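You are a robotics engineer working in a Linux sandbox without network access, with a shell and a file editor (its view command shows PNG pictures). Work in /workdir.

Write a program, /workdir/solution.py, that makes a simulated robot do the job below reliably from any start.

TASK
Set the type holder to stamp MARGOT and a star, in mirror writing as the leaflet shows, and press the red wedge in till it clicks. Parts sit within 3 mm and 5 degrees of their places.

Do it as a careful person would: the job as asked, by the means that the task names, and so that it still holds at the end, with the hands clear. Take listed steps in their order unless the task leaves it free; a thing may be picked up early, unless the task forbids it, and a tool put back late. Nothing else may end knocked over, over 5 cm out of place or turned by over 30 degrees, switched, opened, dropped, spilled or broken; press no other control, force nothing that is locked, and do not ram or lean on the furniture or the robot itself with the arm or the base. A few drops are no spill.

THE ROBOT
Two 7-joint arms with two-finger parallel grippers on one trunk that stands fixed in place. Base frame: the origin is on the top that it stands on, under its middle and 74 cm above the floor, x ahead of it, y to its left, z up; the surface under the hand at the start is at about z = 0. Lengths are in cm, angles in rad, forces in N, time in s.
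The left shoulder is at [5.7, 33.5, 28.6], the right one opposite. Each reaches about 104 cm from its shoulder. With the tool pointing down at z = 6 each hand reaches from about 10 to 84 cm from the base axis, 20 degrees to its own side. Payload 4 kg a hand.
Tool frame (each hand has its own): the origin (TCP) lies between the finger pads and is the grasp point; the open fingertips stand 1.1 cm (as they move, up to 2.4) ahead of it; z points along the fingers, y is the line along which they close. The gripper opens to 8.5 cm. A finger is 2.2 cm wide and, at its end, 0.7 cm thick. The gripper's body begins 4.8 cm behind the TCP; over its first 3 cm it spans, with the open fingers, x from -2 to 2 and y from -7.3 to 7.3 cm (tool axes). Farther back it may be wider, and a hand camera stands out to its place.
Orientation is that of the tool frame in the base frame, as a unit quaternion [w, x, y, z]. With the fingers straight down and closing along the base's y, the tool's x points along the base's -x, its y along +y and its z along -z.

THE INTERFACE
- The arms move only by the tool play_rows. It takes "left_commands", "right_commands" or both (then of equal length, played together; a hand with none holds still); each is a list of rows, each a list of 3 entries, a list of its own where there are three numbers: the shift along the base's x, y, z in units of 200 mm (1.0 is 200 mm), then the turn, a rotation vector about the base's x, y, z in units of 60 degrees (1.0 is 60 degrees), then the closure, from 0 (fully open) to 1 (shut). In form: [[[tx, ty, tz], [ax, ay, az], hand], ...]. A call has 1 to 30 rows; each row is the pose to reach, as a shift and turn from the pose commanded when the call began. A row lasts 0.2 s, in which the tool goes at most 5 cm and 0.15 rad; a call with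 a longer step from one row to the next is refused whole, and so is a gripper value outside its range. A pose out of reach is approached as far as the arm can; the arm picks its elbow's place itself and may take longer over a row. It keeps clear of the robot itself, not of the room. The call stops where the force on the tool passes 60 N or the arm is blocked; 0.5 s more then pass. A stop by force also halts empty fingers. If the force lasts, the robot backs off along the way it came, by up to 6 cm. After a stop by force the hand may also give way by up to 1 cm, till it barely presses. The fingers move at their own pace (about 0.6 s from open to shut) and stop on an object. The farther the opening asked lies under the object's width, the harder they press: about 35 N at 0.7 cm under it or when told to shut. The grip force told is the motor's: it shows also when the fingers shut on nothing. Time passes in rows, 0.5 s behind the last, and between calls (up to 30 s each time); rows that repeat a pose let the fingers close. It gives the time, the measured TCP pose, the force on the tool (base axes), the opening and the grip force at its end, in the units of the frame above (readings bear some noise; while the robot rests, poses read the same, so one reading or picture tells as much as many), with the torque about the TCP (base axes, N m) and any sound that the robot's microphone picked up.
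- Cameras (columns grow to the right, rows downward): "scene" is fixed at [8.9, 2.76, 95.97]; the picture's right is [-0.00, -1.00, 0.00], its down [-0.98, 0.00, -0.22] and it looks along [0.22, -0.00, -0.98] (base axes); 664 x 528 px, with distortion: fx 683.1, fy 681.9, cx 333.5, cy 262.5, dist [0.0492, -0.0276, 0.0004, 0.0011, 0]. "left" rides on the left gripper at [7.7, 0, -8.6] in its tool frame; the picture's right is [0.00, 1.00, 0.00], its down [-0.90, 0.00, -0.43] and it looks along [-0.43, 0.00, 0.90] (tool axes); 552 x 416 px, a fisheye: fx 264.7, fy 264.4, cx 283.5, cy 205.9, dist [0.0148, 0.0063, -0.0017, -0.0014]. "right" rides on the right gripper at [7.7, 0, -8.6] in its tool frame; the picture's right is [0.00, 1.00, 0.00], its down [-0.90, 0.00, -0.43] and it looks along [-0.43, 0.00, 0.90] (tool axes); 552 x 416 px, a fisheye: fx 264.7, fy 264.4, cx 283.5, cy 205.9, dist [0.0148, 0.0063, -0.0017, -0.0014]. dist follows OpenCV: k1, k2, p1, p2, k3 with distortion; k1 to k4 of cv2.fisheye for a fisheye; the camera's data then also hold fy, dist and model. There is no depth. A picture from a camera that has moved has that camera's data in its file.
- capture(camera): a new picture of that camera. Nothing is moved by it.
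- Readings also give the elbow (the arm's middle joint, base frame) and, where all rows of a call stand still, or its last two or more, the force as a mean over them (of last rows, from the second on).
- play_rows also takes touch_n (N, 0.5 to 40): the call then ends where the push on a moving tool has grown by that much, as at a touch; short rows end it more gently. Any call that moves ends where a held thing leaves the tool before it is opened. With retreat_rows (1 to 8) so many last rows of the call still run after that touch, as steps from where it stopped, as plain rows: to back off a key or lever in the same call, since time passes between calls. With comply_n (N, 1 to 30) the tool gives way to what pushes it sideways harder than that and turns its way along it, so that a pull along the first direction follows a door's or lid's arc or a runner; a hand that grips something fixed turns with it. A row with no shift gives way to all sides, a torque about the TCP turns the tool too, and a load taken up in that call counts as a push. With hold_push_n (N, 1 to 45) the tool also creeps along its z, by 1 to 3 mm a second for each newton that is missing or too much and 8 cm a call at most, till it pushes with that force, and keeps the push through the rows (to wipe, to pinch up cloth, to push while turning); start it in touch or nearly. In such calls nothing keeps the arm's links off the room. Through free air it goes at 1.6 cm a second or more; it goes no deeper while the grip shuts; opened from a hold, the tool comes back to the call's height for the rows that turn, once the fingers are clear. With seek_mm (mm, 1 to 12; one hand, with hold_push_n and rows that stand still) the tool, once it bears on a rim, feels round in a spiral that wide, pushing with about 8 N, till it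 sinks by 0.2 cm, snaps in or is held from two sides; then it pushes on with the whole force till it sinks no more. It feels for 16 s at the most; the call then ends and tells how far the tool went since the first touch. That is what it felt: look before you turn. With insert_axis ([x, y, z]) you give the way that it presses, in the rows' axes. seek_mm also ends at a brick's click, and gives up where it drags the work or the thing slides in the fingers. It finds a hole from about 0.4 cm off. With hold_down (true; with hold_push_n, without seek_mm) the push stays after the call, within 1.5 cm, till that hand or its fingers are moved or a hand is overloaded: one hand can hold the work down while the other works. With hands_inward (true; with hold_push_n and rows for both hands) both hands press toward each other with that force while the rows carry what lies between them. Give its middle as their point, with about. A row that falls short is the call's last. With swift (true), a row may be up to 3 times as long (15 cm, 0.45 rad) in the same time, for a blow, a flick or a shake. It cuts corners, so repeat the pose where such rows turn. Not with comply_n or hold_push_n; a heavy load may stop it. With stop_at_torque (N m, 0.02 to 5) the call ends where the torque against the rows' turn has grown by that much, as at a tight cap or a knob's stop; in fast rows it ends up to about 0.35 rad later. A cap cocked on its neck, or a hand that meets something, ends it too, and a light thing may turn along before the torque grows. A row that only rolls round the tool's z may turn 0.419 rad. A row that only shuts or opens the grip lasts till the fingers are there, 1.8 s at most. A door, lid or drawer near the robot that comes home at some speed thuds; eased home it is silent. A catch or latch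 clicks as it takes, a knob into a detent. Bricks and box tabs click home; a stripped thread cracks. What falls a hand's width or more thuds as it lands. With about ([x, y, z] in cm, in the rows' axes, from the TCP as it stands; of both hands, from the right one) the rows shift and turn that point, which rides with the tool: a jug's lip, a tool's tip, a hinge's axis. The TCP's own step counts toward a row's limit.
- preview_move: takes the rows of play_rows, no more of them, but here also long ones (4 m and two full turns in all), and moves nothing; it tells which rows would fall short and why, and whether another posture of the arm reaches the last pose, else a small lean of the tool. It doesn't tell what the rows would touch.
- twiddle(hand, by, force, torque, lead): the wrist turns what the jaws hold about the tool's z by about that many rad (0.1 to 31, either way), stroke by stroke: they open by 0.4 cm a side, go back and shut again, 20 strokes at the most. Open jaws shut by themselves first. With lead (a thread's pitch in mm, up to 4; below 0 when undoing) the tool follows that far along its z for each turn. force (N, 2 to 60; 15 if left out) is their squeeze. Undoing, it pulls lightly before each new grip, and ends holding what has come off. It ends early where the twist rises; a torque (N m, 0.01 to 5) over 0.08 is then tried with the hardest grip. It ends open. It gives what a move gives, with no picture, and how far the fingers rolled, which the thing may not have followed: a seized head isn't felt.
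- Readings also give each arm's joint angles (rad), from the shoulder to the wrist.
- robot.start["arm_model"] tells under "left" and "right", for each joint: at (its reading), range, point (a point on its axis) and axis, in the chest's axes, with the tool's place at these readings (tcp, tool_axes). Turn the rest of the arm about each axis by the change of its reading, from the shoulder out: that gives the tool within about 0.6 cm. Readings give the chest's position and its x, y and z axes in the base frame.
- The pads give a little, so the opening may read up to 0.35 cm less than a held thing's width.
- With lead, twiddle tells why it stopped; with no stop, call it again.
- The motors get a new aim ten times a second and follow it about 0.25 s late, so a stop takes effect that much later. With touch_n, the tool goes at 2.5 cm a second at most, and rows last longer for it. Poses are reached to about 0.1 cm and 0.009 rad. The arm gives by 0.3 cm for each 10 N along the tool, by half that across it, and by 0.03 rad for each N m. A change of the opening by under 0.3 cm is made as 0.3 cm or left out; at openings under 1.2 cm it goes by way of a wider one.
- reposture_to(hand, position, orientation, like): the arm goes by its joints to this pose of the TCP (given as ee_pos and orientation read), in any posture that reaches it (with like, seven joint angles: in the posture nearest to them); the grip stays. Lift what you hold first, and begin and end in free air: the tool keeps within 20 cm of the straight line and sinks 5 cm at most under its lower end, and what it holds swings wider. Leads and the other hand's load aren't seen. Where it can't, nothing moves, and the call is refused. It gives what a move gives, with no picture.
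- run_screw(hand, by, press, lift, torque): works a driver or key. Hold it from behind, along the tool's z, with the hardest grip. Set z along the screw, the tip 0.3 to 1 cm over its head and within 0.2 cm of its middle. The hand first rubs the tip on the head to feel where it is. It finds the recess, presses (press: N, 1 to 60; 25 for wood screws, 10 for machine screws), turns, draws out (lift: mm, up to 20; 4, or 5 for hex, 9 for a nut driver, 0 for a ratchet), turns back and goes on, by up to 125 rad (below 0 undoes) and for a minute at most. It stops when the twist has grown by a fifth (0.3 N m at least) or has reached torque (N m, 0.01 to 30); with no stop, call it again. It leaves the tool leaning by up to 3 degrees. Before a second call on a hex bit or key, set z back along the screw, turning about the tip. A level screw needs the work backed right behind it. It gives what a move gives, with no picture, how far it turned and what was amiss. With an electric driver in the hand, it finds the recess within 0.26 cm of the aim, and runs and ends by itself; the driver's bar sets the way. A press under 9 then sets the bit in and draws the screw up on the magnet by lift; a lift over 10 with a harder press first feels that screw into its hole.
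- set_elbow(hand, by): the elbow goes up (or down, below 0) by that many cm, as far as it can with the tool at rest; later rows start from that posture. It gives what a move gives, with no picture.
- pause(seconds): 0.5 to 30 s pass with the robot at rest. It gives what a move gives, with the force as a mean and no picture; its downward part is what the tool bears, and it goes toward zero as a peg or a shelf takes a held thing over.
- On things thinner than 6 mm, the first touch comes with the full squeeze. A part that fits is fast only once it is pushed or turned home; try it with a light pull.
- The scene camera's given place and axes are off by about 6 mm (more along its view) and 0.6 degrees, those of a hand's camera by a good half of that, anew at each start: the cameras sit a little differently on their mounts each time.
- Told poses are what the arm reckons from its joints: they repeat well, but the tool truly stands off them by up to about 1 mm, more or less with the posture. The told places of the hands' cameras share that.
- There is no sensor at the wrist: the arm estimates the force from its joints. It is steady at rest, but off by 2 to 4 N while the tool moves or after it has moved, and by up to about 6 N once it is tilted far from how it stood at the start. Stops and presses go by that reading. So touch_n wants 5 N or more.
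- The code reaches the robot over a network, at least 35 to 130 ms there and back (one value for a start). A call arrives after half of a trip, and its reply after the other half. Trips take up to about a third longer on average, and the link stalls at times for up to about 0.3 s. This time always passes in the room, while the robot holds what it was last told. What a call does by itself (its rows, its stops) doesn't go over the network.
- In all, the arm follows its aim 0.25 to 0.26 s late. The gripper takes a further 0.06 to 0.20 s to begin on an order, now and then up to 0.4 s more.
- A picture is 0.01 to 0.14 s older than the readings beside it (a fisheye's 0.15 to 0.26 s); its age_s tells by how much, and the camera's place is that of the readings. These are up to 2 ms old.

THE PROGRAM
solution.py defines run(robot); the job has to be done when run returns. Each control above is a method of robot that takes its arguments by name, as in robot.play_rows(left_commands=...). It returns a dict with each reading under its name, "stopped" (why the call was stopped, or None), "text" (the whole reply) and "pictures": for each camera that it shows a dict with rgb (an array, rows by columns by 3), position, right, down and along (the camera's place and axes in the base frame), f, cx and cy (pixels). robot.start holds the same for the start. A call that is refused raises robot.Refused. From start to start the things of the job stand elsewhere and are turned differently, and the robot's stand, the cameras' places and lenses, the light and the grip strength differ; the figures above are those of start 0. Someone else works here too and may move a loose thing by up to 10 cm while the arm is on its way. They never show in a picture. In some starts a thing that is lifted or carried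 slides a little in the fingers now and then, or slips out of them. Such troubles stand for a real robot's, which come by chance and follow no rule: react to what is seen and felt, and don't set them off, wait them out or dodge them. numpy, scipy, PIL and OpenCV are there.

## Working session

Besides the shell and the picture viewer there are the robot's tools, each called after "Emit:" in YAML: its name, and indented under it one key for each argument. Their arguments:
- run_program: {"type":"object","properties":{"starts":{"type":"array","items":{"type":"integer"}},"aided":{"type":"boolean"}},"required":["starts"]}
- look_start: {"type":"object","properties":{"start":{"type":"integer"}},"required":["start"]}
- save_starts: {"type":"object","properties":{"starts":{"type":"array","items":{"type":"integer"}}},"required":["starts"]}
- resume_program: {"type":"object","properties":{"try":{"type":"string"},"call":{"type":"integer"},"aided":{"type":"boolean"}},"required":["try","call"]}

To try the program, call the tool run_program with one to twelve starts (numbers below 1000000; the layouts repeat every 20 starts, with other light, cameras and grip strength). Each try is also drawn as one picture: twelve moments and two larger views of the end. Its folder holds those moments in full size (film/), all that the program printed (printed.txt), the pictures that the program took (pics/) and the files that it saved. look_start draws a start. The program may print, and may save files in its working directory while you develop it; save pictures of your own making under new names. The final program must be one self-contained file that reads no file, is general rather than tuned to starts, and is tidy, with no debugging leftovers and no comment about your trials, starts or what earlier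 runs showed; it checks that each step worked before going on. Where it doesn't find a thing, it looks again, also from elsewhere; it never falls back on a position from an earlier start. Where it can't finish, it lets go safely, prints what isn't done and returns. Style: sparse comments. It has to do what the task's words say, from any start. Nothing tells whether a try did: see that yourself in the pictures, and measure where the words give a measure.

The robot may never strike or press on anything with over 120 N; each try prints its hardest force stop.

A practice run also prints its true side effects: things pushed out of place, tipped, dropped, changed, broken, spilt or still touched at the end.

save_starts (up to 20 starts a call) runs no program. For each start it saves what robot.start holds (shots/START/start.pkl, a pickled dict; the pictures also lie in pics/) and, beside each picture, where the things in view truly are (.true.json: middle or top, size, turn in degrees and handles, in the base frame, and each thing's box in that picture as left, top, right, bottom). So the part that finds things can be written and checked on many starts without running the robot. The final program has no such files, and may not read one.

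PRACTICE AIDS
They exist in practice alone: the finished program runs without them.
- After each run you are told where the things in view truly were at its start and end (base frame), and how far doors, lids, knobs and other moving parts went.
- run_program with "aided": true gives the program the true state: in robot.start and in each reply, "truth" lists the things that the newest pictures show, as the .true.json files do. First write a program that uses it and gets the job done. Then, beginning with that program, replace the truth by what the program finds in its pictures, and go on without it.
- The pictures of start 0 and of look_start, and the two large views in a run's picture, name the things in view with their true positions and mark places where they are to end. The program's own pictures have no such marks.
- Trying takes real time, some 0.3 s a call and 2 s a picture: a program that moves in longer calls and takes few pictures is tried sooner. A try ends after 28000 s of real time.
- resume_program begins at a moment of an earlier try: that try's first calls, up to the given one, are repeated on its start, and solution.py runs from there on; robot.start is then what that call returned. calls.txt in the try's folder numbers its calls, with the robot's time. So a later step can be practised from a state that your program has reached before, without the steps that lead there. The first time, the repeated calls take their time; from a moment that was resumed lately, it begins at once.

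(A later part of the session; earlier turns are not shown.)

```bash
cd /workdir/src; cat i_job.py
```

```text
GRIP_HEIGHT, CARRY_HEIGHT, APPROACH = 3.72, 8.1, 5.5
LANDING_GAP, PROUD, JAW_PLAY, SQUEEZE = 0.7, 0.15, 1.2, 0.8

# The hand's pose in the base frame and in the part's. The part goes to rest, a pose on the table, or else to the holder.
Step = namedtuple('Step', 'arm grasp grip rest')
Load = namedtuple('Load', 'thing grip width')


def width_across(name, pose, hand):
    return float(np.abs(hand.R[:, 1] @ pose.R) @ SIZE[name])


def backed_off(hand):
    return hand.shifted(-APPROACH * hand.R[:, 2])


def carried(hand):
    return hand.shifted((CARRY_HEIGHT - GRIP_HEIGHT) * Z - hand.R[:, 2] * [4, 4, 0])


def setting_grasps(name, pose):
    """Grasps from above that leave the face toward the handle standing a little out of the fingers."""
    width, _, height = SIZE[name]
    ahead = 0 if name == 'wedge' else 1.1 + PROUD - width / 2
    for flip, heading in product((0, np.pi)[:1 + (name in REVERSIBLE)], (0, np.pi)):
        grip = Pose(np.array([ahead, 0, GRIP_HEIGHT - height / 2]), hand_axes(heading))
        yield pose @ flat_pose(0, 0, 0, flip) @ grip, grip


def shifting_grasps(name, pose, tip_over):
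    """Grasps for moving a part on the table, each with the turn that it gets about the fingers' closing line."""
    size = extent(name, pose.R)
    ways = [sign * axis for axis in pose.R.T[np.abs(pose.R[2]) < 0.5] for sign in (1, -1)]
    if not tip_over:
        options = [(way, tilt, 0) for tilt in (0, 15, -15, 30, -30, 45) for way in ways]
    else:
        ways = [-pose.R[:, 2]] if abs(pose.R[2, 2]) < 0.5 else ways
        options = [(sign * way, tilt, sign * 90) for sign, tilt in ((1, -30), (1, -18), (-1, 60)) for way in ways]
    for way, tilt, swing in options:
        tip = pose.p + (max(size[2] - 1.35, 0.25 + 1.1 * abs(np.sin(np.radians(tilt)))) - size[2] / 2) * Z
        if swing:
            tip = tip - np.sign(swing) * way * max(0.45, 1.25 - np.abs(way @ pose.R) @ SIZE[name] / 2)
        R = hand_axes(bearing(way), np.radians(tilt))
        yield Pose(tip - 2.36 * R[:, 2], R), turn(np.radians(swing) * np.cross(Z, way))


class Job:
    def __init__(self, robot):
        self.robot, self.room = robot, Room()
        self.arms = [Arm(robot, side) for side in ('left', 'right')]
        self.planner, self.table = Planner(self.room), Table(self.room)
        self.arm, self.hint, self.failed = self.arms[0], None, []

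    def partner(self, arm):
        return self.arms[arm is self.arms[0]]

    def arms_in_turn(self):
        return self.arm, self.partner(self.arm)

    def other_body(self, arm):
        """The other arm as it will stand while this one works."""
        other = self.partner(arm)
        return other.body() if other.parked else other.chain.body(other.parking, 3.4)

    # Looking

    def view_of(self, picture, mount):
        return View(picture, mount, np.vstack([arm.body() for arm in self.arms] + [MAST[:-1]]))

    def look(self, arm):
        return self.view_of(self.robot.capture(camera=arm.side)['pictures'][arm.side], arm.mount)

    def get_bearings(self):
        pictures = self.robot.start['pictures']
        views = [self.view_of(pictures[arm.side], arm.mount) for arm in self.arms]
        for view in views + [self.view_of(pictures['scene'], np.zeros(6))]:
            self.room.add(view)
        self.room.settle()
        for view in views:
            self.table.take_in(view, holder=True)
        for arm in self.arms:
            with suppress(Blocked):
                self.travel(arm, Visit([arm.aim.raised_to(34)], arm.opening, []))
            arm.jaws(3.4)
            arm.parking = self.parking_posture(arm)
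        if self.table.holder and self.table.holder.pose.at(CHANNEL / 2 * X)[1] < -14:
            self.arm = self.arms[1]

    def look_from(self, spot, height, headings=None, arms=None):
        """Takes a picture from above a spot, if an arm can get there."""
        for arm in arms or self.arms_in_turn():
            for heading in headings or arm.heading + np.pi / 4 * np.array([0, 1, -1, 2, -2, 4]):
                R = hand_axes(heading)
                visit = Visit([Pose(np.array([*spot[:2], height]) - R @ [7.7, 0, -8.6], R)], 3.4, self.table.boxes(1))
                if self.try_to_go(arm, visit):
                    view = self.look(arm)
                    self.table.take_in(view, holder=True)
                    return view
        return None

    def search(self, done):
        """Looks where something was last seen, then wherever the table is least well seen, until done()."""
        table, grid = self.table, self.room.grid
        if self.hint is not None:
            spot, self.hint = self.hint, None
            self.look_from(spot, 27) or self.look_from((spot + Planner.HUB) / 2, 34)
        wanted = (grid[..., 0] > 1) & (grid[..., 0] < 58) & (grid[..., 1] > self.room.right + 7) & (grid[..., 1] < 38)
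        wanted &= self.room.gaps > 1
        for height in (34, 25):
            spots = [np.array(spot) for spot in product((11, 26, 42), (-46, -28, -10, 10, 26))]
            while spots and not done():
                unseen = grid[wanted & (table.seen < 200 / height)][:, :2]
                gains = [np.sum(np.linalg.norm(unseen - spot, axis=1) < height / 2) for spot in spots]
                if max(gains) < 20:
                    break
                self.look_from(spots.pop(int(np.argmax(gains))), height)
            if done():
                return
            table.seen *= 0.6
        table.doubted.clear()

    def locate(self, name):
        if not self.table.named(name):
            self.search(lambda: self.table.named(name))
        if not self.table.named(name):
            raise Trouble(f'the {name} is not to be found')
        return self.table.named(name)[0]

    def locate_holder(self):
        if self.table.holder is None:
            self.search(lambda: self.table.holder)
        if self.table.holder is None:
            raise Trouble('the holder is not to be found')

    def calibrate(self, arm):
        """Two pictures of the same types from opposite sides show how the camera really sits."""
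        middle = Planner.HUB + 4 * arm.outward * Y
        marks = sorted((thing.pose.p for thing in self.table.things if thing.name in TYPE_WIDTH),
                       key=lambda p: apart(p, middle))
        spot = np.clip(np.mean(marks[:3] or [middle], 0), middle - [5, 14, 0], middle + [5, 14, 0])
        self.look_from(spot, 27, arms=[arm])
        self.look_from(spot, 24, [arm.heading + np.pi + turned for turned in (0, 0.6, -0.6, 1.2, -1.2)], [arm])
        arm.calibrated = True

    def inspect(self, arm, thing):
        """Measures the thing from close by; forgets it if it isn't there."""
        expected, view = thing.pose, self.look(arm)
        shown = thing in self.table.take_in(view)
        pose = expected if thing.studied or not shown else thing.pose
        if thing.name in TYPE_WIDTH and thing.upright:
            spread = on_level(0.1 if shown else 0.3, 0.06 * (thing.name != 'O'))
            pose, rating = fit(view, pose, glyph_probe(thing.name), spread)
            pose, there = square_up(view, thing.name, pose), rating > 0.78
        else:
            pose, rating = fit_body(view, thing.name, pose, 0.2, 0.08)
            there = is_block(view, thing.name, pose, rating)
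        if not there or thing not in self.table.things:
            self.table.forget(thing)
            self.table.doubted.append((thing.name, expected.p))
            self.hint = expected.p
            return None
        thing.pose, thing.detail = pose, view.detail(pose.p)
        return view

    def study(self, thing):
        """Looks along the wedge to see at which end its foot is."""
        views = []
        for arm, tilt, far in product(self.arms_in_turn(), (-0.3, 0.0, 0.5), (0, 4)):
            long_way = thing.pose.R[:, 1] if abs(thing.pose.R[2, 1]) < 0.5 else thing.pose.R[:, 0]
            headings = sorted((bearing(long_way), bearing(-long_way)), key=lambda h: -np.cos(h - arm.heading))
            for heading in headings:
                R = hand_axes(heading, tilt)
                visit = Visit([Pose(thing.pose.p - R @ [0.8, 0, 6.3 + far], R)], 4.5, self.table.boxes(0.6))
                if not views and self.try_to_go(arm, visit):
                    views.append(self.inspect(arm, thing))
                    if views[0] is None:
                        return
        if views:
            thing.pose = best_end(views, thing.name, thing.pose)
        thing.studied = True

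    # Moving

    def postures(self, arm, visit, near=None):
        return self.planner.postures(arm, visit, self.other_body(arm), arm.q if near is None else near)

    def parking_visits(self, arm):
        for place in ((27, 37, 44), (30, 32, 46), (34, 27, 48), (36, 22, 56)):
            for heading in arm.heading + np.pi / 4 * np.array([0, 1, -1, 2, -2, 4]):
                yield Visit([Pose(np.array(place) * [1, arm.outward, 1.0], hand_axes(heading))], 3.4, [])

    def parking_posture(self, arm):
        for visit in self.parking_visits(arm):
            q = self.planner.postures(arm, visit, self.partner(arm).chain.column, arm.q)
            if len(q):
                return q[0]
        return arm.q

    def park(self, arm):
        for visit in self.parking_visits(arm):
            if len(self.planner.postures(arm, visit, self.partner(arm).body(), arm.q)):
                with suppress(Blocked):
                    self.travel(arm, visit)
                    break
        arm.parked = True

    def go(self, arm, visit):
        if not self.partner(arm).parked:
            self.park(self.partner(arm))
        self.arm, arm.parked = arm, False
        self.travel(arm, visit)

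    def try_to_go(self, arm, visit):
        if len(self.postures(arm, visit)):
            with suppress(Blocked):
                self.go(arm, visit)
                return True
        return False

    def travel(self, arm, visit):
        stop = None
        for _ in range(3):
            legs = self.planner.route(arm, visit, self.table.boxes(0.4), self.partner(arm).body())
            if not arm.load:
                arm.set_jaws(visit.opening)
            legs[-1] += [visit.poses[0]] * 2
            for leg in legs:
                stop = arm.play(leg) if isinstance(leg, list) else arm.repose(leg)
                self.check_load(arm)
                if stop:
                    break
            else:
                return
        raise Blocked(stop)

    def check_load(self, arm):
        if arm.load and abs(arm.opening - arm.load.width) > 0.3:
            raise Trouble('the part has slipped')

    # Choosing how to take a part

    def taking(self, thing, grasp):
        opening = width_across(thing.name, thing.pose, grasp) + JAW_PLAY
        return Visit([backed_off(grasp), grasp, carried(grasp)], opening, self.table.boxes(0.1, thing))

    def setting(self, index, grip):
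        """From a pose that shows one of the holder's ends, over the slot and down into it."""
        holder = self.table.holder.pose
        landing = slot(index, LANDING_GAP) @ grip
        sight = np.clip(landing.p[0], *((6, 13) if grip.R[0, 0] > 0 else (4.2, 11.2)))
        poses = [carried(landing).shifted((sight - landing.p[0]) * X), carried(landing), landing]
        return Visit([holder @ pose for pose in poses], SIZE[ROW[index]][1] + 0.9, [])

    def putting(self, thing, grip, rest):
        hand = rest @ grip
        opening = width_across(thing.name, rest, hand) + JAW_PLAY
        return Visit([carried(hand), hand, backed_off(hand)], opening, self.table.boxes(0.3, thing))

    def has_failed(self, arm, grasp, direct):
        return any(step.arm is arm and (step.rest is None) == direct and np.sum(step.grasp.R * grasp.R) > 2.95
                   and apart(step.grasp.p, grasp.p) < 2 for step in self.failed)

    def direct_step(self, thing, index):
        """The easiest way for one hand to take the thing and set it."""
        options = []
        for arm, (grasp, grip) in product(self.arms, setting_grasps(thing.name, thing.pose)):
            taking = [] if self.has_failed(arm, grasp, True) else self.postures(arm, self.taking(thing, grasp))
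            setting = self.postures(arm, self.setting(index, grip), taking[0]) if len(taking) else []
            if len(setting):
                strain = sum(self.planner.strain(arm, q[0], self.other_body(arm)) for q in (taking, setting))
                cost = effort(taking[0], arm.q) + effort(setting[0], taking[0]) + strain + 2.5 * (arm is not self.arm)
                options.append((cost, Step(arm, grasp, grip, None)))
        return min(options, key=lambda option: option[0])[1] if options else None

    def shifting_step(self, thing, index, tip_over):
        for (grasp, swing), arm in product(shifting_grasps(thing.name, thing.pose, tip_over), self.arms_in_turn()):
            taking = [] if self.has_failed(arm, grasp, False) else self.postures(arm, self.taking(thing, grasp))
            grip = thing.pose.inverse() @ grasp
            for rest in self.resting_places(arm, thing, grip, swing, taking[0]) if len(taking) else []:
                if self.can_go_on(thing, rest, index):
                    return Step(arm, grasp, grip, rest)
        return None

    def resting_places(self, arm, thing, grip, swing, near):
        spots = self.table.free_spots(thing)
        for spot, yaw in product(spots[np.r_[:min(len(spots), 3), 3:len(spots):5]], (0, 0.8, -0.8, 1.6, -1.6, 3.1)):
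            R = turn(yaw * Z) @ swing @ thing.pose.R
            rest = Pose(spot + extent(thing.name, R)[2] / 2 * Z, R)
            if len(self.postures(arm, self.putting(thing, grip, rest), near)):
                yield rest

    def can_go_on(self, thing, rest, index):
        before, thing.pose = thing.pose, rest
        if thing.upright:
            fine = self.direct_step(thing, index) is not None
        else:
            grasp, _ = next(shifting_grasps(thing.name, rest, True))
            fine = any(len(self.postures(arm, self.taking(thing, grasp))) for arm in self.arms)
        thing.pose = before
        return fine

    def choose(self, thing, index):
        step = self.direct_step(thing, index) if thing.upright else self.shifting_step(thing, index, True)
        step = step or self.shifting_step(thing, index, False)
        if step is None:
            self.failed.clear()
            raise Trouble(f'the {thing.name} is out of reach')
        return step

    # Handling

    def advance(self, index):
        """Does the next step toward setting the row's part; returns whether it has been set."""
        name = ROW[index]
        self.locate_holder()
        thing = self.locate(name)
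        if name == 'wedge' and not thing.studied:
            self.study(thing)
            return False
        step = self.choose(thing, index)
        if not step.arm.calibrated:
            self.calibrate(step.arm)
            return False
        try:
            if not self.take(thing, step):
                return False
            if step.rest:
                self.put_down(step.arm, step.rest)
                return False
            self.insert(step.arm, index)
        except Blocked:
            self.failed.append(step)
            raise
        if not self.in_place(step.arm, index):
            raise Trouble(f'the {name} is not in its place')
        return True

    def take(self, thing, step):
        """Takes the thing up, unless a last look shows that the plan no longer suits."""
        arm, planned = step.arm, thing.pose
        self.go(arm, self.taking(thing, step.grasp))
        if not self.inspect(arm, thing):
            return False
        flips = (0, np.pi) if thing.name in REVERSIBLE and thing.upright else (0,)
        change = min((thing.pose @ flat_pose(0, 0, 0, flip) @ planned.inverse() for flip in flips),
                     key=lambda pose: -np.trace(pose.R))
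        grasp = change @ step.grasp
        visit = self.taking(thing, grasp)
        if apart(thing.pose.p, planned.p) > 1.2 or np.trace(change.R) < 2.94 or not self.planner.serves(
                arm, arm.q[None], Visit([arm.aim] + visit.poses, *visit[1:]), self.other_body(arm))[0]:
            return False
        thing.pose = grasp @ step.grip.inverse()
        self.grab(arm, thing, grasp)
        return True

    def grab(self, arm, thing, grasp):
        width = width_across(thing.name, thing.pose, grasp)
        along = grasp.R[:, 2]
        arm.move(grasp.shifted(-2.2 * along), 1.7)
        thing.mark = object()
        if arm.feel(grasp, 0.45, 9):
            arm.move(backed_off(grasp), 2)
            raise Blocked('the fingers met something')
        arm.jaws(width - SQUEEZE)
        if abs(arm.opening - width) > 0.13:
            found = arm.opening
            arm.jaws(width + JAW_PLAY)
            arm.move(backed_off(grasp), 2)
            thing.studied = False
            raise Trouble(f'the jaws found {found:.2f} cm instead of {width:.2f}')
        arm.load = Load(thing, thing.pose.inverse() @ grasp, width)
        self.table.forget(thing)
        arm.move(carried(grasp), 1.5)
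        self.check_load(arm)

    def let_go(self, arm, opening, away):
        arm.jaws(opening)
        arm.load = None
        arm.move(away, 2, rest=2)

    def put_down(self, arm, rest):
        thing = arm.load.thing
        visit = self.putting(thing, arm.load.grip, rest)
        self.go(arm, visit)
        hand = visit.poses[1]
        arm.move(hand.shifted(1.1 * Z), 1.2)
        if arm.feel(hand.shifted(-0.1 * Z), 0.25):
            arm.move(arm.aim.shifted(0.08 * Z))
        self.check_load(arm)
        self.let_go(arm, visit.opening, backed_off(arm.aim))
        thing.pose, thing.detail, thing.studied = rest, 5.0, False
        self.table.things.append(thing)

    def track_holder(self, view):
        """Measures the holder anew; returns whether it is about where it was."""
        before = self.table.holder.pose
        pose, rating, _ = fit_holder(view, before, 0.25)
        if rating < 3.5:
            found = find_holder(view, self.room)
            if found is None:
                self.table.holder, self.hint = None, before.at(CHANNEL / 2 * X)
                self.locate_holder()
                return False
            pose = found.pose
        self.table.holder.pose = pose
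        return max(apart(pose.at(u * X), before.at(u * X)) for u in (0, CHANNEL)) < 0.8

    def measure_held(self, arm, view, name, grip):
        """The held part in the tool frame, and how that shifts for each cm that it has slid out."""
        held, top = grip.inverse(), SIZE[name][2] / 2 * Z
        held = held.shifted(fingers_middle(view, arm.pose, arm.opening) * Y)
        pose = arm.pose @ held
        for spread in ([0.2, 0.03, 0.2, 0, 0.03, 0], [0.04, 0.02, 0.05, 0, 0.02, 0]):
            probe = glyph_probe(name) if name in TYPE_WIDTH else body_probe(view, name, pose)
            pose, rating = fit(view, pose, probe, spread, arm.pose.R, rounds=5)
        if rating < (0.7 if name in TYPE_WIDTH else 2.5):
            raise Trouble(f'the {name} sits askew in the fingers')
        if name not in TYPE_WIDTH:
            return Pose(arm.pose.inverse().at(pose.p) * [1, 0, 1] + held.p * Y, held.R), np.zeros(3)
        eye, face = arm.pose.inverse().at([view.camera.p, pose.at(top)])
        ray = (face - eye) / (face - eye)[2]
        return held.shifted(((face + ray * (held.at(top) - face)[2]) - held.at(top)) * X), ray * X

    def lower_into(self, arm, landing, floor_slack):
        """Lowers the held part; returns how far above the expected height it touched down."""
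        above = landing.shifted((RIM - FLOOR + 0.55) * Z)
        offset = np.zeros(3)
        for _ in range(3):
            arm.move(landing.raised_to(max(arm.aim.p[2], above.p[2] + 1.2)).shifted(offset), 1.5)
            arm.play(glide(arm.aim, above.shifted(offset + 0.9 * Z), 0.8) +
                     glide(above.shifted(offset + 0.9 * Z), above.shifted(offset), 0.3))
            error = (arm.pose.p - above.p) @ landing.R[:, 1]
            if abs(error) < 0.025:
                break
            offset = offset - 0.8 * error * landing.R[:, 1]
        arm.feel(landing.shifted(offset - floor_slack * Z), 0.2)
        self.check_load(arm)
        return arm.pose.p[2] - landing.p[2]

    def insert(self, arm, index):
        name, grip = ROW[index], arm.load.grip
        nudges = [0 * Y, 0 * Y, 0.04 * Y, -0.04 * Y, 0.08 * Y - 0.12 * X, -0.08 * Y - 0.12 * X]
        for _ in range(9):
            self.go(arm, self.setting(index, grip))
            view = self.look(arm)
            if not self.track_holder(view):
                continue
            held, slip = self.measure_held(arm, view, name, grip)
            holder = self.table.holder.pose
            landing = holder @ slot(index, LANDING_GAP).shifted(nudges.pop(0)) @ held.inverse()
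            high = self.lower_into(arm, landing, 0.7)
            if high < 0.8:
                break
            arm.move(arm.aim.raised_to(CARRY_HEIGHT), 1.5)
            if not nudges:
                raise Blocked(f'the {name} does not go into the holder')
        else:
            raise Trouble('the holder does not stay put')
        if name == 'wedge':
            self.press(arm)
        else:
            home = holder @ slot(index, -0.15 if ROW[index + 1] == 'wedge' else -0.03) @ held.shifted(slip * max(high, 0)).inverse()
            start = arm.aim.shifted(0.12 * Z)
            way = ((home.p - arm.pose.p) @ holder.R[:, 0]) * holder.R[:, 0]
            arm.play([start] + glide(start, start.shifted(way), 0.2))
        self.let_go(arm, SIZE[name][1] + 0.9, arm.aim.raised_to(9.5))

    def press(self, arm):
        """Pushes harder step by step until the wedge clicks, then eases off without pulling."""
        arm.heard.clear()
        top = arm.aim
        for depth in (1.0, 1.3, 1.6, 1.9):
            arm.play(glide(arm.aim, top.shifted(-depth * Z), 0.25), give=2.5)
            if self.clicked(arm) or arm.push > 40:
                break
        arm.move(Pose(arm.aim.p * [1, 1, 0] + (arm.pose.p[2] - 0.15) * Z, arm.aim.R), 0.3)

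    def clicked(self, arm):
        return 'snap' in ' '.join(arm.heard).split('pop')[-1]

    def in_place(self, arm, index):
        name, view = ROW[index], self.look(arm)
        pose, rating, _ = fit_holder(view, self.table.holder.pose, 0.1)
        if rating > 3.5:
            self.table.holder.pose = pose
        place = self.table.holder.pose @ slot(index)
        if name in TYPE_WIDTH:
            pose, rating = fit(view, place, glyph_probe(name), [0.2, 0.04, 0, 0, 0, 0.02], place.R)
            return rating > 0.78 and apart(pose.p, place.p) < 0.5
        return True

    def set_part(self, index):
        troubles = 0
        for _ in range(30):
            try:
                if self.advance(index):
                    return
            except Trouble as error:
                print(f'{ROW[index]}: {error}')
                self.free_hand()
                troubles += 1
                if troubles == 3:
                    break
        raise Trouble(f'the {ROW[index]} could not be set')

    def free_hand(self):
        arm = self.arm
        if not arm.load:
            return
        thing, grip, width = arm.load
        if arm.opening > width - 0.3:
            self.put_down(arm, next(self.resting_places(arm, thing, grip, np.eye(3), arm.q), thing.pose))
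        else:
            arm.load, self.hint = None, arm.pose.p
            arm.move(arm.aim.raised_to(CARRY_HEIGHT))

    def do(self):
        self.get_bearings()
        self.search(lambda: not self.table.missing())
        for index in range(len(ROW)):
            self.set_part(index)
            self.table.filled = index + 1


def run(robot):
    job = Job(robot)
    try:
        job.do()
        print('The row is set and the wedge has clicked.')
    except (Trouble, robot.Refused) as error:
        print(f'Not done: {", ".join(ROW[job.table.filled:])} ({error}).')
    job.park(job.arm)
```

```bash
cd /workdir/dev; cat debug.py build.py lg.py mock.py all.sh; ls /workdir /workdir/dev; ls /workdir/*/ | head -80
```

```text
import pickle as _pickle, time as _time, traceback as _tb
np.set_printoptions(precision=2, suppress=True, linewidth=200)
_plain_run = run


def _nm(t):
    n = t['name'].replace('letter ', '').replace(' type', '').replace('blank ', '').replace('locking ', '').replace('type ', '')
    return n.upper() if len(n) == 1 else n


class _Spy:
    def __init__(s, robot):
        s.robot, s.start, s.Refused, s.log, s.n, s.pic = robot, robot.start, robot.Refused, [], 0, 0
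        s.truth, s.clock = robot.start.get('truth') or [], 0
        s.keep('start', {}, robot.start)

    def keep(s, name, k, r):
        r = dict(r)
        r['pictures'] = {c: dict(p, rgb=cv2.imencode('.png', p['rgb'])[1]) for c, p in (r.get('pictures') or {}).items()}
        s.log.append((name, k, r))

    def __getattr__(s, name):
        def call(**k):
            s.n += 1
            try:
                r = getattr(s.robot, name)(**k)
            except s.Refused as e:
                print(f'      [{s.n}] REFUSED {name} {e}')
                s.log.append((name, k, str(e)))
                raise
            s.keep(name, k, r)
            s.clock = r.get('clock', s.clock)
            if name == 'capture':
                s.pic += 1
                s.truth = r.get('truth') or []
            a = k.get('hand') or ('left' if k.get('left_commands') else 'right')
            if name != 'capture' and (r['stopped'] and 'as was asked' not in r['stopped'] or r.get('heard') or 'out of reach' in r['text'] or name == 'reposture_to'):
                print(f'      [{s.n}] {name} {a} stop={r["stopped"]} heard={r.get("heard")} at {r[a + "_ee_pos"]} F {r[a + "_ft_force"]} open {r[a + "_opening"]}',
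                      r['text'][:300] if 'out of reach' in r['text'] else '')
            return r
        return call


def _describe(x):
    if isinstance(x, Arm): return x.side
    if isinstance(x, Thing): return f'{x.name}@{x.pose.p}/{np.degrees(bearing(x.pose.R[:, 0])):.0f}{"" if x.upright else " lying"} r{x.rating:.2f}'
    if isinstance(x, Pose): return f'{x.p}'
    if isinstance(x, tuple): return '(' + ' '.join(map(_describe, x)) + ')'
    if isinstance(x, float): return f'{x:.2f}'
    if isinstance(x, (int, str, bool, np.bool_)) or x is None or isinstance(x, np.ndarray) and x.size < 8: return str(x)
    return '.'


def _trace(spy):
    def wrap(name):
        f = getattr(Job, name)

        def g(self, *a, **k):
            n, t = spy.n, _time.process_time()
            try:
                r = f(self, *a, **k)
            except Trouble as e:
                print(f'  {spy.clock:.0f}s [{n}-{spy.n}] p{spy.pic} {name}', *map(_describe, a), '!!', e)
                raise
            extra = ''
            for x in a:
                if isinstance(x, Thing) and spy.truth and name in ('inspect', 'study'):
                    tr = min(spy.truth, key=lambda tr: apart(np.array(tr['centre']), x.pose.p))
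                    extra += f' truth {_nm(tr)} d{x.pose.p - tr["centre"]} yaw {tr["yaw"]} tilt {tr["tilt"]}'
            if name in ('in_place', 'track_holder', 'check_row') and self.table.holder:
                for tr in spy.truth:
                    if _nm(tr) == 'holder':
                        H = flat_pose(*tr['centre'][:2], 0, np.radians(tr['yaw'])) @ Pose(-3.35 * X, np.eye(3))
                        e = H.inverse() @ self.table.holder.pose
                        extra += f' holder err {e.p[:2]} {np.degrees(bearing(e.R[:, 0])):.1f}'
                        if name != 'track_holder':
                            row = sorted((tuple(H.inverse().at(u['centre']).round(2).tolist()), _nm(u), (u['yaw'] - tr['yaw'] + 180) % 360 - 180, u['tilt']) for u in spy.truth if _nm(u) in SIZE)
                            extra += ' ' + ' '.join(f'{n}{p}{y:.0f}/{ti}' for p, n, y, ti in [u for u in row if -1 < u[0][0] < 18 and abs(u[0][1]) < 2.5][-2:])
            if name == 'calibrate':
                extra += f' mount {a[0].mount[:3]} {np.degrees(a[0].mount[3:])}'
            if name in ('get_bearings', 'search'):
                extra += ' ' + ' '.join(t.name for t in self.table.things) + f' missing {self.table.missing()}'
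            print(f'  {spy.clock:.0f}s [{n}-{spy.n}] p{spy.pic} {name}', *map(_describe, a), '->', _describe(r), extra,
                  f'cpu {_time.process_time() - t:.1f}' if _time.process_time() - t > 3 else '')
            return r
        setattr(Job, name, g)
    for name in ('get_bearings search look_from calibrate inspect study park choose grab put_down track_holder measure_held lower_into '
                 'press in_place free_hand check_row').split():
        if hasattr(Job, name):
            wrap(name)


def run(robot):
    spy, t = _Spy(robot), _time.time()
    _trace(spy)
    try:
        _plain_run(spy)
    except Exception:
        print(_tb.format_exc())
    print(f'clock {spy.clock:.0f} calls {spy.n} pics {spy.pic} real {_time.time() - t:.0f}')
    _pickle.dump(spy.log, open('log.pkl', 'wb'))
import glob,sys
src=''.join(open(f).read() for f in sorted(glob.glob('/workdir/src/[a-z]_*.py')))
open('/workdir/dev/sol.py','w').write(src)
if len(sys.argv)>1:
    extra=open('/workdir/dev/debug.py').read() if sys.argv[1]=='debug' else ''
    open('/workdir/solution.py','w').write(src+extra)
import pickle,cv2,numpy as np,sys,glob
def load(run):
    return pickle.load(open(glob.glob(f'/workdir/runs/{run}*/log.pkl')[0],'rb'))
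def pics(log):
    out=[None]
    for n,(name,k,r) in enumerate(log):
        if name=='capture':
            a=k['camera']; p=dict(r['pictures'][a]); p['rgb']=cv2.imdecode(p['rgb'],1); p['reply']=r; p['side']=a; p['n']=n; out.append(p)
    return out
def sheet(ims,cols=3,name='a.png',scale=1):
    ims=[cv2.resize(i,None,fx=scale,fy=scale,interpolation=cv2.INTER_CUBIC) for i in ims]
    h=max(i.shape[0] for i in ims); w=max(i.shape[1] for i in ims)
    ims=[np.pad(i,((0,h-i.shape[0]),(0,w-i.shape[1]),(0,0))) for i in ims]
    while len(ims)%cols: ims.append(np.zeros_like(ims[0]))
    cv2.imwrite('/workdir/dev/'+name,np.vstack([np.hstack(ims[i:i+cols]) for i in range(0,len(ims),cols)])[:,:,::-1])
def mid(p,w=90,top=40,bot=130):
    x,y=int(p['cx']),int(p['cy']); return p['rgb'][max(y-top,0):y+bot,x-w:x+w]
if __name__=='__main__':
    P=pics(load(sys.argv[1])); z=sys.argv[2]=='z'
    ks=list(map(int,sys.argv[2+z:]))
    sheet([mid(P[k]) if z else P[k]['rgb'] for k in ks],3,scale=3 if z else 1)
"""kinematic mock with a crude renderer"""
import sys,pickle,time,copy,os
os.environ['OMP_NUM_THREADS']='1'; os.environ['OPENBLAS_NUM_THREADS']='1'
import sol
from sol import *
from truth import truth
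cv2.setNumThreads(1)
def nm(t):
    n=t['name'].replace('letter ','').replace(' type','').replace('blank ','').replace('locking ','').replace('type ','')
    return n.upper() if len(n)==1 else n
def box(size,c=(0,0,0)):
    N=np.vstack([np.eye(3),-np.eye(3)]); return N,np.tile(np.array(size)/2,2)+N@np.array(c,float)
class Refused(Exception): pass
class Mock:
    Refused=Refused
    def __init__(s,i,seed=0,slip=0.0,push=0.0,shuffle=False,save=None):
        s.rng=np.random.default_rng(seed*100+i); s.slip,s.pushp,s.save=slip,push,save
        st=pickle.load(open(f'/workdir/shots/{i}/start.pkl','rb')); T=truth(i); s.st=st
        s.chain={a:Chain(st,a) for a in ('left','right')}; s.q={a:np.array(st[a+'_joint angles']) for a in s.chain}
        s.open={a:8.53 for a in s.chain}; s.held={a:None for a in s.chain}
        s.aim={a:s.pose(a) for a in s.chain}; s.clock=0; s.calls=0; s.pics=0; s.events=[]; s.snapped=False; s.heard=''
        s.mount={a:np.r_[s.rng.normal(0,.2,3),s.rng.normal(0,.0035,3)] for a in s.chain}
        s.parts=[]
        for t in T:
            n=nm(t); c=t['centre']; y=np.radians(t['yaw'])
            if n=='holder': s.holder=flat_pose(c[0],c[1],0,y)@Pose(-3.35*X,np.eye(3))
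            elif 'leaflet' in n: s.leaf=flat_pose(c[0],c[1],0,y+np.pi/2)
            elif n=='wedge': s.parts.append([n,Pose(np.array([c[0],c[1],.7]),turn(y*Z)@turn(-np.pi/2*Y))])
            elif n in SIZE: s.parts.append([n,flat_pose(c[0],c[1],SIZE[n][2]/2,y)])
            if n=='L': s.off=np.array([c[0]-43,c[1]+15.5,0])
        if shuffle:
            for p in s.parts:
                if p[0] not in 'KL': s.shove(p,14)
        s.mast=MAST
        s.rays={}
        for a in s.chain:
            c=st['pictures'][a]; h,w=c['rgb'].shape[:2]; u,v=np.meshgrid((np.arange(w)-c['cx'])/c['f'],(np.arange(h)-c['cy'])/c['fy'])
            r=np.hypot(u,v)+1e-9; t=r.copy(); k=c['dist']
            for _ in range(12): t=r/(1+t**2*(k[0]+t**2*(k[1]+t**2*(k[2]+t**2*k[3]))))
            s.rays[a]=np.float32(np.stack([np.sin(t)*u/r,np.sin(t)*v/r,np.cos(t)],-1))
        s.camt={a:s.pose(a).inverse()@Pose(st['pictures'][a]['position'],np.stack([st['pictures'][a][k] for k in ('right','down','along')],1)) for a in s.chain}
        s.start=s.reply(); s.start.update({k:st[k] for k in ('arm_model','chest position','chest axes')})
        s.start['pictures']={'scene':st['pictures']['scene'],**{a:s.render(a) for a in s.chain}}
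    def shove(s,p,far):
        for _ in range(200):
            a=s.rng.uniform(0,6.28); n=p[1].p+s.rng.uniform(.3,1)*far*np.array([np.cos(a),np.sin(a),0]); h=s.holder.inverse().at(n)
            if min(apart(n,o[1].p) for o in s.parts if o is not p)>4.5 and not(-14<h[0]<21 and abs(h[1])<5) and 8<n[0]<46+s.off[0] and -36<n[1]-s.off[1]<36 and min(np.hypot(n[0]-5.7,abs(n[1])-33.5)-12,np.hypot(*n[:2])-10)>0:
                p[1]=Pose(n,turn(s.rng.uniform(-.5,.5)*Z)@p[1].R); return
    def pose(s,a):
        p,R,_,_=s.chain[a].forward(s.q[a][None]); return Pose(p[0],R[0])
    def reply(s,stopped=None,text=''):
        r=dict(stopped=stopped,text=text,clock=s.clock,pictures={})
        for a in s.chain:
            P=s.pose(a); x,y,z,w=Rotation.from_matrix(P.R).as_quat()
            r.update({a+'_ee_pos':P.p.round(2).tolist(),a+'_orientation':[w,x,y,z],a+'_joint angles':s.q[a].round(3).tolist(),a+'_opening':s.open[a],a+'_ft_force':[0,0,getattr(s,'force',0)],a+'_finger_force':30*(s.held[a] is not None)})
        if s.heard: r['heard']=s.heard; s.heard=''
        return r
    def render(s,a):
        told=s.pose(a)@s.camt[a]; cam=told@Pose(s.mount[a][:3],turn(s.mount[a][3:]))
        D=(s.rays[a].reshape(-1,3)@cam.R.T.astype(np.float32)); depth=np.where(D[:,2]<-1e-3,-cam.p[2]/np.minimum(D[:,2],-1e-3),1e4)
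        G=cam.p+D*depth[:,None]-s.off; rgb=np.tile(np.float32([120,118,110]),(len(D),1))
        rgb[(G[:,1]>-42.3)&(G[:,0]<74)&(G[:,0]+s.off[0]>-8)&(G[:,1]<90)]=(185,145,80)
        rgb[(G[:,0]>21)&(G[:,0]<50)&(((G[:,1]>-30)&(G[:,1]<32))|((G[:,1]>39)&(G[:,1]<70)))]=(85,95,90)
        def draw(P,poly,top,side,radius,name=None,centre=(0,0,0)):
            c=P.at(centre)-cam.p; dist=np.linalg.norm(c)
            idx=np.flatnonzero(D@np.float32(c/dist)>np.sqrt(max(1-(radius/dist)**2,0))) if dist>radius else np.arange(len(D))
            N,d=poly; o=P.inverse().at(cam.p); L=D[idx]@P.R; den=L@N.T; t=(d-N@o)/np.where(np.abs(den)<1e-9,1e-9,den)
            tin=np.where(den<0,t,-1e9); k=tin.argmax(1); tin=tin.max(1); hit=(tin<np.where(den>=0,t,1e9).min(1))&(tin>0)&(tin<depth[idx])
            idx,k,tin,L=idx[hit],k[hit],tin[hit],L[hit]; W=N@P.R.T; up=np.clip(W[k,2],0,1)[:,None]
            col=np.array(side)*(1+.15*W[k,:1]+.1*W[k,1:2])*(1-up)+np.array(top)*up
            if name in TYPE_WIDTH:
                f=k==2; Q=o+L[f]*((1.25-o[2])/L[f,2])[:,None]; g=np.clip((ink(name,Q)-.5)*5+.5,0,1)[:,None]
                col[f]=(np.array([50,48,40])*(1-g)+np.array([240,215,130])*g)*(.5+.5*up[f])
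            depth[idx]=tin; rgb[idx]=col
        draw(s.leaf,(np.array([[-.894,0,.447],Y,-Y,X,-Z,Z]),np.array([8.6,21,21,9.6,0,26.5])),(190,188,170),(190,188,170),40)
        for size,c,top in [((18.8,4.2,.8),(8.6,0,.4),(150,155,140))]+[((18.8,.95,2),(8.6,y,1),(195,200,185)) for y in (-1.625,1.625)]+[((.8,4.2,2),(x,0,1),(195,200,185)) for x in (-.4,17.6)]+[((2.5,.8,.8),(-2,0,1.1),(160,160,150))]:
            draw(s.holder,box(size,c),top,(105,110,105),np.linalg.norm(size)/2+.1,centre=c)
        draw(s.holder,box((8,1.8,1.8),(-7.3,0,1)),(140,78,50),(100,52,34),4.5,centre=(-7.3,0,1))
        for n,P in s.parts:
            if n in TYPE_WIDTH: draw(P,box(SIZE[n]-[0,0,.13],(0,0,-.065)),(150,125,55),(72,62,26),2.2,n)
            elif n=='spacer': draw(P,box(SIZE[n]),(190,190,170),(95,92,80),2)
            else:
                N,d=box(SIZE[n]); draw(P,(np.vstack([N,[[.7071,0,-.7071],[-.7071,0,-.7071]]]),np.r_[d,1.6*.7071,1.6*.7071]),(200,75,70),(110,28,22),2.2)
        H=s.pose(a); o=s.open[a]/2; tip=fingertip(s.open[a])
        for g in (-1,1):
            c=(0,g*(o+.05),tip-1.9); draw(H,box((2.2,.1,3.8),c),(45,43,40),(40,38,35),2.4,centre=c)
            c=(0,g*(o+.365),tip-1.9); draw(H,box((2.2,.53,3.8),c),(75,72,65),(75,72,65),2.4,centre=c)
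            c=(0,g*(o+.7),tip-1.9); draw(H,box((2.2,.14,3.8),c),(30,30,30),(30,30,30),2.4,centre=c)
            c=(0,g*(o+1.3),tip-4.8); draw(H,box((2.2,2,2.2),c),(35,33,30),(35,33,30),2.2,centre=c)
        c=(0,0,-7); draw(H,box((4,13,4),c),(35,33,30),(35,33,30),8,centre=c)
        im=cv2.GaussianBlur(rgb.reshape(s.rays[a].shape),(0,0),.7)+s.rng.normal(0,2.5,s.rays[a].shape)
        c=dict(s.st['pictures'][a]); c.update(rgb=np.uint8(np.clip(im,0,255)),position=told.p,right=told.R[:,0],down=told.R[:,1],along=told.R[:,2])
        if s.save: cv2.imwrite(f'{s.save}/{s.pics:03d}.png',c['rgb'][:,:,::-1])
        s.pics+=1
        return c
    def capture(s,camera):
        s.calls+=1; s.clock+=.1; r=s.reply(); r['pictures']={camera:s.render(camera)}; return r
    def event(s,e):
        if not s.events or s.events[-1][1].split(':')[0]!=e.split(':')[0]: s.events.append((s.calls,e)); print(f'   [mock {s.calls}]',e)
    def ground(s,n,P):
        h=s.holder.inverse()@P; e=extent(n,h.R)/2
        if -.8-e[0]<h.p[0]<18+e[0] and abs(h.p[1])<2.1+e[1]:
            side=1.43 if n=='wedge' else 1.17
            if abs(h.p[1])+e[1]>side+.015 or h.p[0]-e[0]<-.15 or h.p[0]+e[0]>17.2+.2: return 2.0
            for m,Q in s.parts:
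                g=s.holder.inverse().at(Q.p)
                if Q is not P and abs(g[1])<1 and abs(g[0]-h.p[0])<e[0]+SIZE[m][0]/2-.25: return g[2]+SIZE[m][2]/2
            return .8+.15*(n=='wedge' and not s.snapped)
        return 0
    def push_row(s,p,P):
        h=s.holder.inverse()@P; e=extent(p[0],h.R)/2; b=s.holder.inverse().at(p[1].p)
        if not(0<b[0]<17.2 and abs(b[1])<.3 and b[2]-e[2]<1.9): return
        row=sorted((o for o in s.parts if o is not p and abs(s.holder.inverse().at(o[1].p)[1])<.5 and 0<s.holder.inverse().at(o[1].p)[0]<b[0]),key=lambda o:-s.holder.inverse().at(o[1].p)[0])
        face=h.p[0]-e[0]; u=s.holder.R[:,0]
        for o in row:
            g=s.holder.inverse()@o[1]; w=extent(o[0],g.R)[0]/2; over=max(g.p[0]+w-face,0); o[1]=o[1].shifted(-over*u); face=g.p[0]-over-w
        if face<0: s.holder=s.holder.shifted(face*u)
    def settle(s,p):
        n,P=p; k=np.abs(P.R[2]).argmax(); v=P.R[:,k]*np.sign(P.R[2,k]); R=turn(np.cross(v,Z))@P.R
        p[1]=Pose(P.p,R); p[1]=Pose(np.r_[P.p[:2],s.ground(n,p[1])+extent(n,R)[2]/2],R)
    def check(s,a):
        c,r=s.chain[a].balls(s.q[a][None],hand_balls(s.open[a])); c=c[0]; o='left' if a=='right' else 'right'
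        if (c[:,1]-r).min()<-45.5+s.off[1]: s.event('HIT wall')
        L=s.leaf.inverse().at(c)
        g=np.maximum(np.maximum(-.894*L[:,0]+.447*L[:,2]-8.6,np.abs(L[:,1])-21),L[:,2]-26.5)-r
        if g.min()<0: s.event(f'HIT leaflet: {g.min():.1f} ball {g.argmin()}')
        B=np.vstack([s.chain[o].body(s.q[o],s.open[o]),s.mast]); g=np.linalg.norm(c[:,None]-B[:,:3],axis=-1)-r[:,None]-B[:,3]
        if g.min()<0: s.event(f'HIT robot: {g.min():.1f}')
        if (c[:,2]-r).min()<-.02: s.event('HIT table')
        for p in s.parts:
            if s.held[a] is None or s.held[a][0] is not p:
                g=box_gaps(p[1],SIZE[p[0]],c)-r
                if g.min()<-.1: s.event(f'HIT {p[0]}: {g.min():.2f} ball {g.argmin()}')
    def carry(s,a):
        if s.held[a]: s.held[a][0][1]=s.pose(a)@s.held[a][1]
    def jaws(s,a,closure):
        want=8.55*(1-closure); H=s.pose(a)
        if s.held[a]:
            if want>s.open[a]+.1: s.settle(s.held[a][0]); s.held[a]=None; s.open[a]=want
            return
        for p in s.parts:
            L=H.inverse()@p[1]; e=extent(p[0],L.R)/2
            if abs(L.p[0])<1.1+e[0]-.2 and abs(L.p[1])<s.open[a]/2 and L.p[2]-e[2]<fingertip(2*e[1])-.2 and want<2*e[1]:
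                k=np.abs(L.R[1]).argmax(); v=L.R[:,k]*np.sign(L.R[1,k]); R=turn(np.cross(v,Y))@L.R
                s.held[a]=[p,Pose(L.p*[1,0,1],R)]; s.open[a]=extent(p[0],R)[1]-.02; s.carry(a); s.fate=s.rng.integers(4,25) if s.rng.random()<s.slip else -1; return
        s.open[a]=want
    def drop(s,a):
        p=s.held[a][0]; s.held[a]=None; s.open[a]-=.8
        R=p[1].R
        if s.rng.random()<.5: R=Rotation.random(random_state=s.rng).as_matrix()
        p[1]=Pose(p[1].p+s.rng.normal(0,1.2,3)*[1,1,0],R); s.settle(p); s.settle(p); s.event(f'slip: {p[0]} at {p[1].p.round(1)} up {p[1].R[2].round(1)}')
    def play_rows(s,left_commands=None,right_commands=None,touch_n=None,**k):
        a='left' if left_commands else 'right'; rows=left_commands or right_commands; s.calls+=1; s.clock+=.6; base=s.aim[a]; s.force=0
        if len(rows)>30: raise Refused('too many')
        poses=[Pose(base.p+20*np.array(r[0]),turn(np.array(r[1])*np.pi/3)@base.R) for r in rows]
        for u,v in zip([base]+poses,poses):
            if np.linalg.norm(u.p-v.p)>5.001 or np.linalg.norm(turn_between(u.R,v.R))>.1501: raise Refused('step too long')
        if len(rows)>6 and not s.held[a] and not touch_n and s.rng.random()<s.pushp:
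            loose=[p for p in s.parts if p[1].p[2]<1.3 and p[0] not in 'KL']
            if loose: p=loose[s.rng.integers(len(loose))]; s.shove(p,10); s.event(f'moved: {p[0]} to {p[1].p.round(1)}')
        for P,r in zip(poses,rows):
            s.clock+=.2; s.aim[a]=P
            if s.held[a]:
                p,L=s.held[a]; s.fate-=1
                if s.fate==0 and p[1].p[2]>4.5: s.drop(a); s.aim[a]=s.pose(a); return s.reply('the held thing left the tool')
                s.push_row(p,P@L); p[1]=P@L; pen=s.ground(*p)-(p[1].p[2]-extent(p[0],p[1].R)[2]/2)
                if pen>0:
                    if p[0]=='wedge' and pen>1.0 and not s.snapped and s.ground(*p)<1: s.snapped=True; s.heard='snap'; pen-=.15
                    P=P.shifted(pen*Z); s.force=20*pen
            q,e=s.chain[a].toward(s.q[a][None],P,4)
            if e[0]>1e-3 or np.any(q[0]<s.chain[a].low) or np.any(q[0]>s.chain[a].high):
                s.event('SHORT'); s.carry(a); s.aim[a]=s.pose(a); return s.reply(None,'out of reach')
            s.q[a]=q[0]; s.carry(a); s.jaws(a,r[2]); s.check(a)
            if touch_n and s.force>touch_n*.3: s.aim[a]=s.pose(a); return s.reply('the force on the tool changed by as much as was asked')
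        return s.reply()
    def reposture_to(s,hand,position,orientation,like):
        a=hand; s.calls+=1; Q=np.linspace(s.q[a],like,40); s.clock+=1+np.abs(Q[-1]-Q[0]).max()/.34; s.reposes=getattr(s,'reposes',0)+1
        for q in Q: s.q[a]=q; s.carry(a); s.check(a)
        s.aim[a]=s.pose(a); return s.reply()
    def verdict(s):
        used=[]; bad=[]
        for i,n in enumerate(ROW):
            want=s.holder@slot(i); p=min((p for p in s.parts if p[0]==n),key=lambda p:apart(p[1].p,want.p)); L=want.inverse()@p[1]
            if np.linalg.norm(L.p)>.3 or L.R[2,2]<.99 or (abs(L.R[0,0]) if n in REVERSIBLE else L.R[0,0])<.995: bad.append((n,L.p.round(2),L.R.diagonal().round(2)))
        return bad,s.snapped
if __name__=='__main__':
    import argparse,traceback
    ap=argparse.ArgumentParser(); ap.add_argument('starts',type=int,nargs='+'); ap.add_argument('--seed',type=int,default=0); ap.add_argument('--slip',type=float,default=0); ap.add_argument('--push',type=float,default=0); ap.add_argument('--shuffle',action='store_true'); ap.add_argument('--save'); ap.add_argument('-v',action='store_true')
    A=ap.parse_args()
    if A.save: os.makedirs(A.save,exist_ok=True)
    if A.v:
        def trace(cls,name):
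            f=getattr(cls,name)
            def g(self,*a,**k):
                t=time.time(); print(f'  > {name}',*[x.side if isinstance(x,Arm) else x.name if isinstance(x,Thing) else x for x in a if isinstance(x,(Arm,Thing,int,str,bool))],f'call {m.calls} pic {m.pics}')
                return f(self,*a,**k)
            setattr(cls,name,g)
        for n in 'look_from calibrate inspect study park choose grab put_down insert lower_into free_hand'.split():
            if hasattr(Job,n): trace(Job,n)
    for i in A.starts:
        t=time.time(); m=Mock(i,A.seed,A.slip,A.push,A.shuffle,A.save); sol.RNG.bit_generator.state=np.random.default_rng(0).bit_generator.state
        print('=== start',i)
        try: run(m)
        except Exception: traceback.print_exc()
        bad,sn=m.verdict()
        print('RESULT',i,'OK' if not bad and sn else f'FAIL {bad[:2]} {sn}',f'clock {m.clock:.0f} calls {m.calls} pics {m.pics} reposes {getattr(m,"reposes",0)} cpu {time.time()-t:.0f}','hits',sum('HIT' in e[1] for e in m.events),flush=True)
#!/bin/bash
# all.sh [mock options]
cd /workdir/dev; python3 build.py
python3 mock.py 0 2 4 6 8 10 12 14 16 18 "$@" > /tmp/ma.txt 2>&1 &
python3 mock.py 1 3 5 7 9 11 13 15 17 19 "$@" > /tmp/mb.txt 2>&1; wait
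cat /tmp/ma.txt /tmp/mb.txt | grep -v -E '^(=== |The row is set)' | cut -c1-200
/workdir:
dev
pics
runs
shots
solution.py
src
start0

/workdir/dev:
a.png
all.sh
b.png
build.py
dbg1.py
dbg2.py
debug.py
geo.py
kin0.py
lg.py
lib0.py
lib1.py
m0.png
m12.png
m18.png
m6.png
mock.py
pics.py
sol.py
t1.py
t10.py
t11.py
t12.py
t2.py
t3.py
t4.py
t5.py
t6.py
t7.py
t8.py
t9.py
truth.py
/workdir/dev/:
a.png
all.sh
b.png
build.py
dbg1.py
dbg2.py
debug.py
geo.py
kin0.py
lg.py
lib0.py
lib1.py
m0.png
m12.png
m18.png
m6.png
mock.py
pics.py
sol.py
t1.py
t10.py
t11.py
t12.py
t2.py
t3.py
t4.py
t5.py
t6.py
t7.py
t8.py
t9.py
truth.py

/workdir/pics/:

/workdir/runs/:
002_start1
003_start0
004_start0
005_start0
006_start0
007_start10
008_start0
009_start2
010_start2
011_start2
012_start2
013_start0
013_start2
014_start100
014_start101
014_start102
014_start103
014_start104
014_start105
014_start106
014_start107
014_start108
014_start109
014_start111
014_start114

/workdir/shots/:
0
1
10
11
12
13
14
15
16
17
18
19
2
3
4
5
```

```bash
cd /workdir/runs; grep -n -i -E "wedge|study|press" 014_start101/printed.txt | cut -c1-250; ls 014_start101 014_start101/pics | head -30; cat /workdir/start0/pics/*.true.json 2>/dev/null | head -5; ls /workdir/start0/pics /workdir/shots/0/pics
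```

```text
1:  8s [0-4] p0 get_bearings -> None  G T R spacer star L O spacer missing {'A', 'M', 'wedge'} 
4:  12s [4-7] p1 search . -> None  G T R spacer star L O spacer A K M wedge missing set() 
77:  268s [174-175] p33 inspect right wedge@[ 18.8  -14.63   0.7 ]/122 lying r4.45 -> .  truth wedge d[ 0.1  -0.03  0.  ] yaw 121.0 tilt 90 
78:  268s [173-175] p33 study wedge@[ 18.82 -14.65   0.7 ]/-57 lying r4.45 -> None  truth wedge d[ 0.12 -0.05  0.  ] yaw 121.0 tilt 90 
79:  268s [175-175] p33 choose wedge@[ 18.82 -14.65   0.7 ]/-57 lying r4.45 9 -> (right [ 17.94 -13.27   2.84] [-2.14 -0.    1.63] [ 18.82 -14.65   1.1 ])  
80:  272s [176-177] p34 inspect right wedge@[ 18.83 -14.63   0.7 ]/-60 lying r4.45 -> .  truth wedge d[ 0.13 -0.03  0.  ] yaw 121.0 tilt 90 
81:  278s [177-181] p34 grab right wedge@[ 18.83 -14.63   0.7 ]/-69 lying r4.45 [ 18.   -13.23   2.84] -> None  
83:  295s [188-189] p35 inspect right wedge@[ 18.92 -14.64   1.1 ]/167 r4.24 -> .  truth wedge d[0.12 0.06 0.  ] yaw -12.0 tilt 180 
84:  295s [187-189] p35 study wedge@[ 18.92 -14.64   1.1 ]/167 r4.24 -> None  truth wedge d[0.12 0.06 0.  ] yaw -12.0 tilt 180 
85:  295s [189-189] p35 choose wedge@[ 18.92 -14.64   1.1 ]/167 r4.24 9 -> (left [ 18.92 -14.64   3.72] [0.   0.   2.62] None)  
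88:  306s [193-194] p36 inspect left wedge@[ 19.01 -14.77   1.1 ]/168 r4.24 -> .  truth wedge d[ 0.21 -0.07  0.  ] yaw -12.0 tilt 180 
89:  312s [194-198] p36 grab left wedge@[ 19.01 -14.77   1.1 ]/-12 r4.24 [ 19.01 -14.77   3.72] -> None  
91:  315s [200-200] p37 measure_held left . wedge [0.   0.   2.62] -> ([-0.33  0.11  2.96] [0. 0. 0.])  
94:  323s [206-206] p38 measure_held left . wedge [0.   0.   2.62] -> ([-0.17  0.1   2.83] [0. 0. 0.])  
96:  337s [211-216] p38 press left -> None  
97:  340s [218-219] p39 in_place left 9 -> True  holder err [-0.05 -0.17] 0.2 spacer(14.96, 0.02, 1.9)0/0 wedge(16.47, 0.03, 1.9)1/180 
98:The row is set and the wedge has clicked.
014_start101:
calls.txt
film
film.png
log.pkl
pics
printed.txt
solution.py

014_start101/pics:
000_left.json
000_left.png
000_right.json
000_right.png
000_scene.json
000_scene.png
009_left.json
009_left.png
011_left.json
011_left.png
014_left.json
014_left.png
017_left.json
017_left.png
024_left.json
024_left.png
033_left.json
033_left.png
035_left.json
035_left.png
/workdir/shots/0/pics:
000_left.json
000_left.png
000_left.true.json
000_right.json
000_right.png
000_right.true.json
000_scene.json
000_scene.png
000_scene.true.json

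/workdir/start0/pics:
000_left.json
000_left.png
000_right.json
000_right.png
000_scene.json
000_scene.png
```

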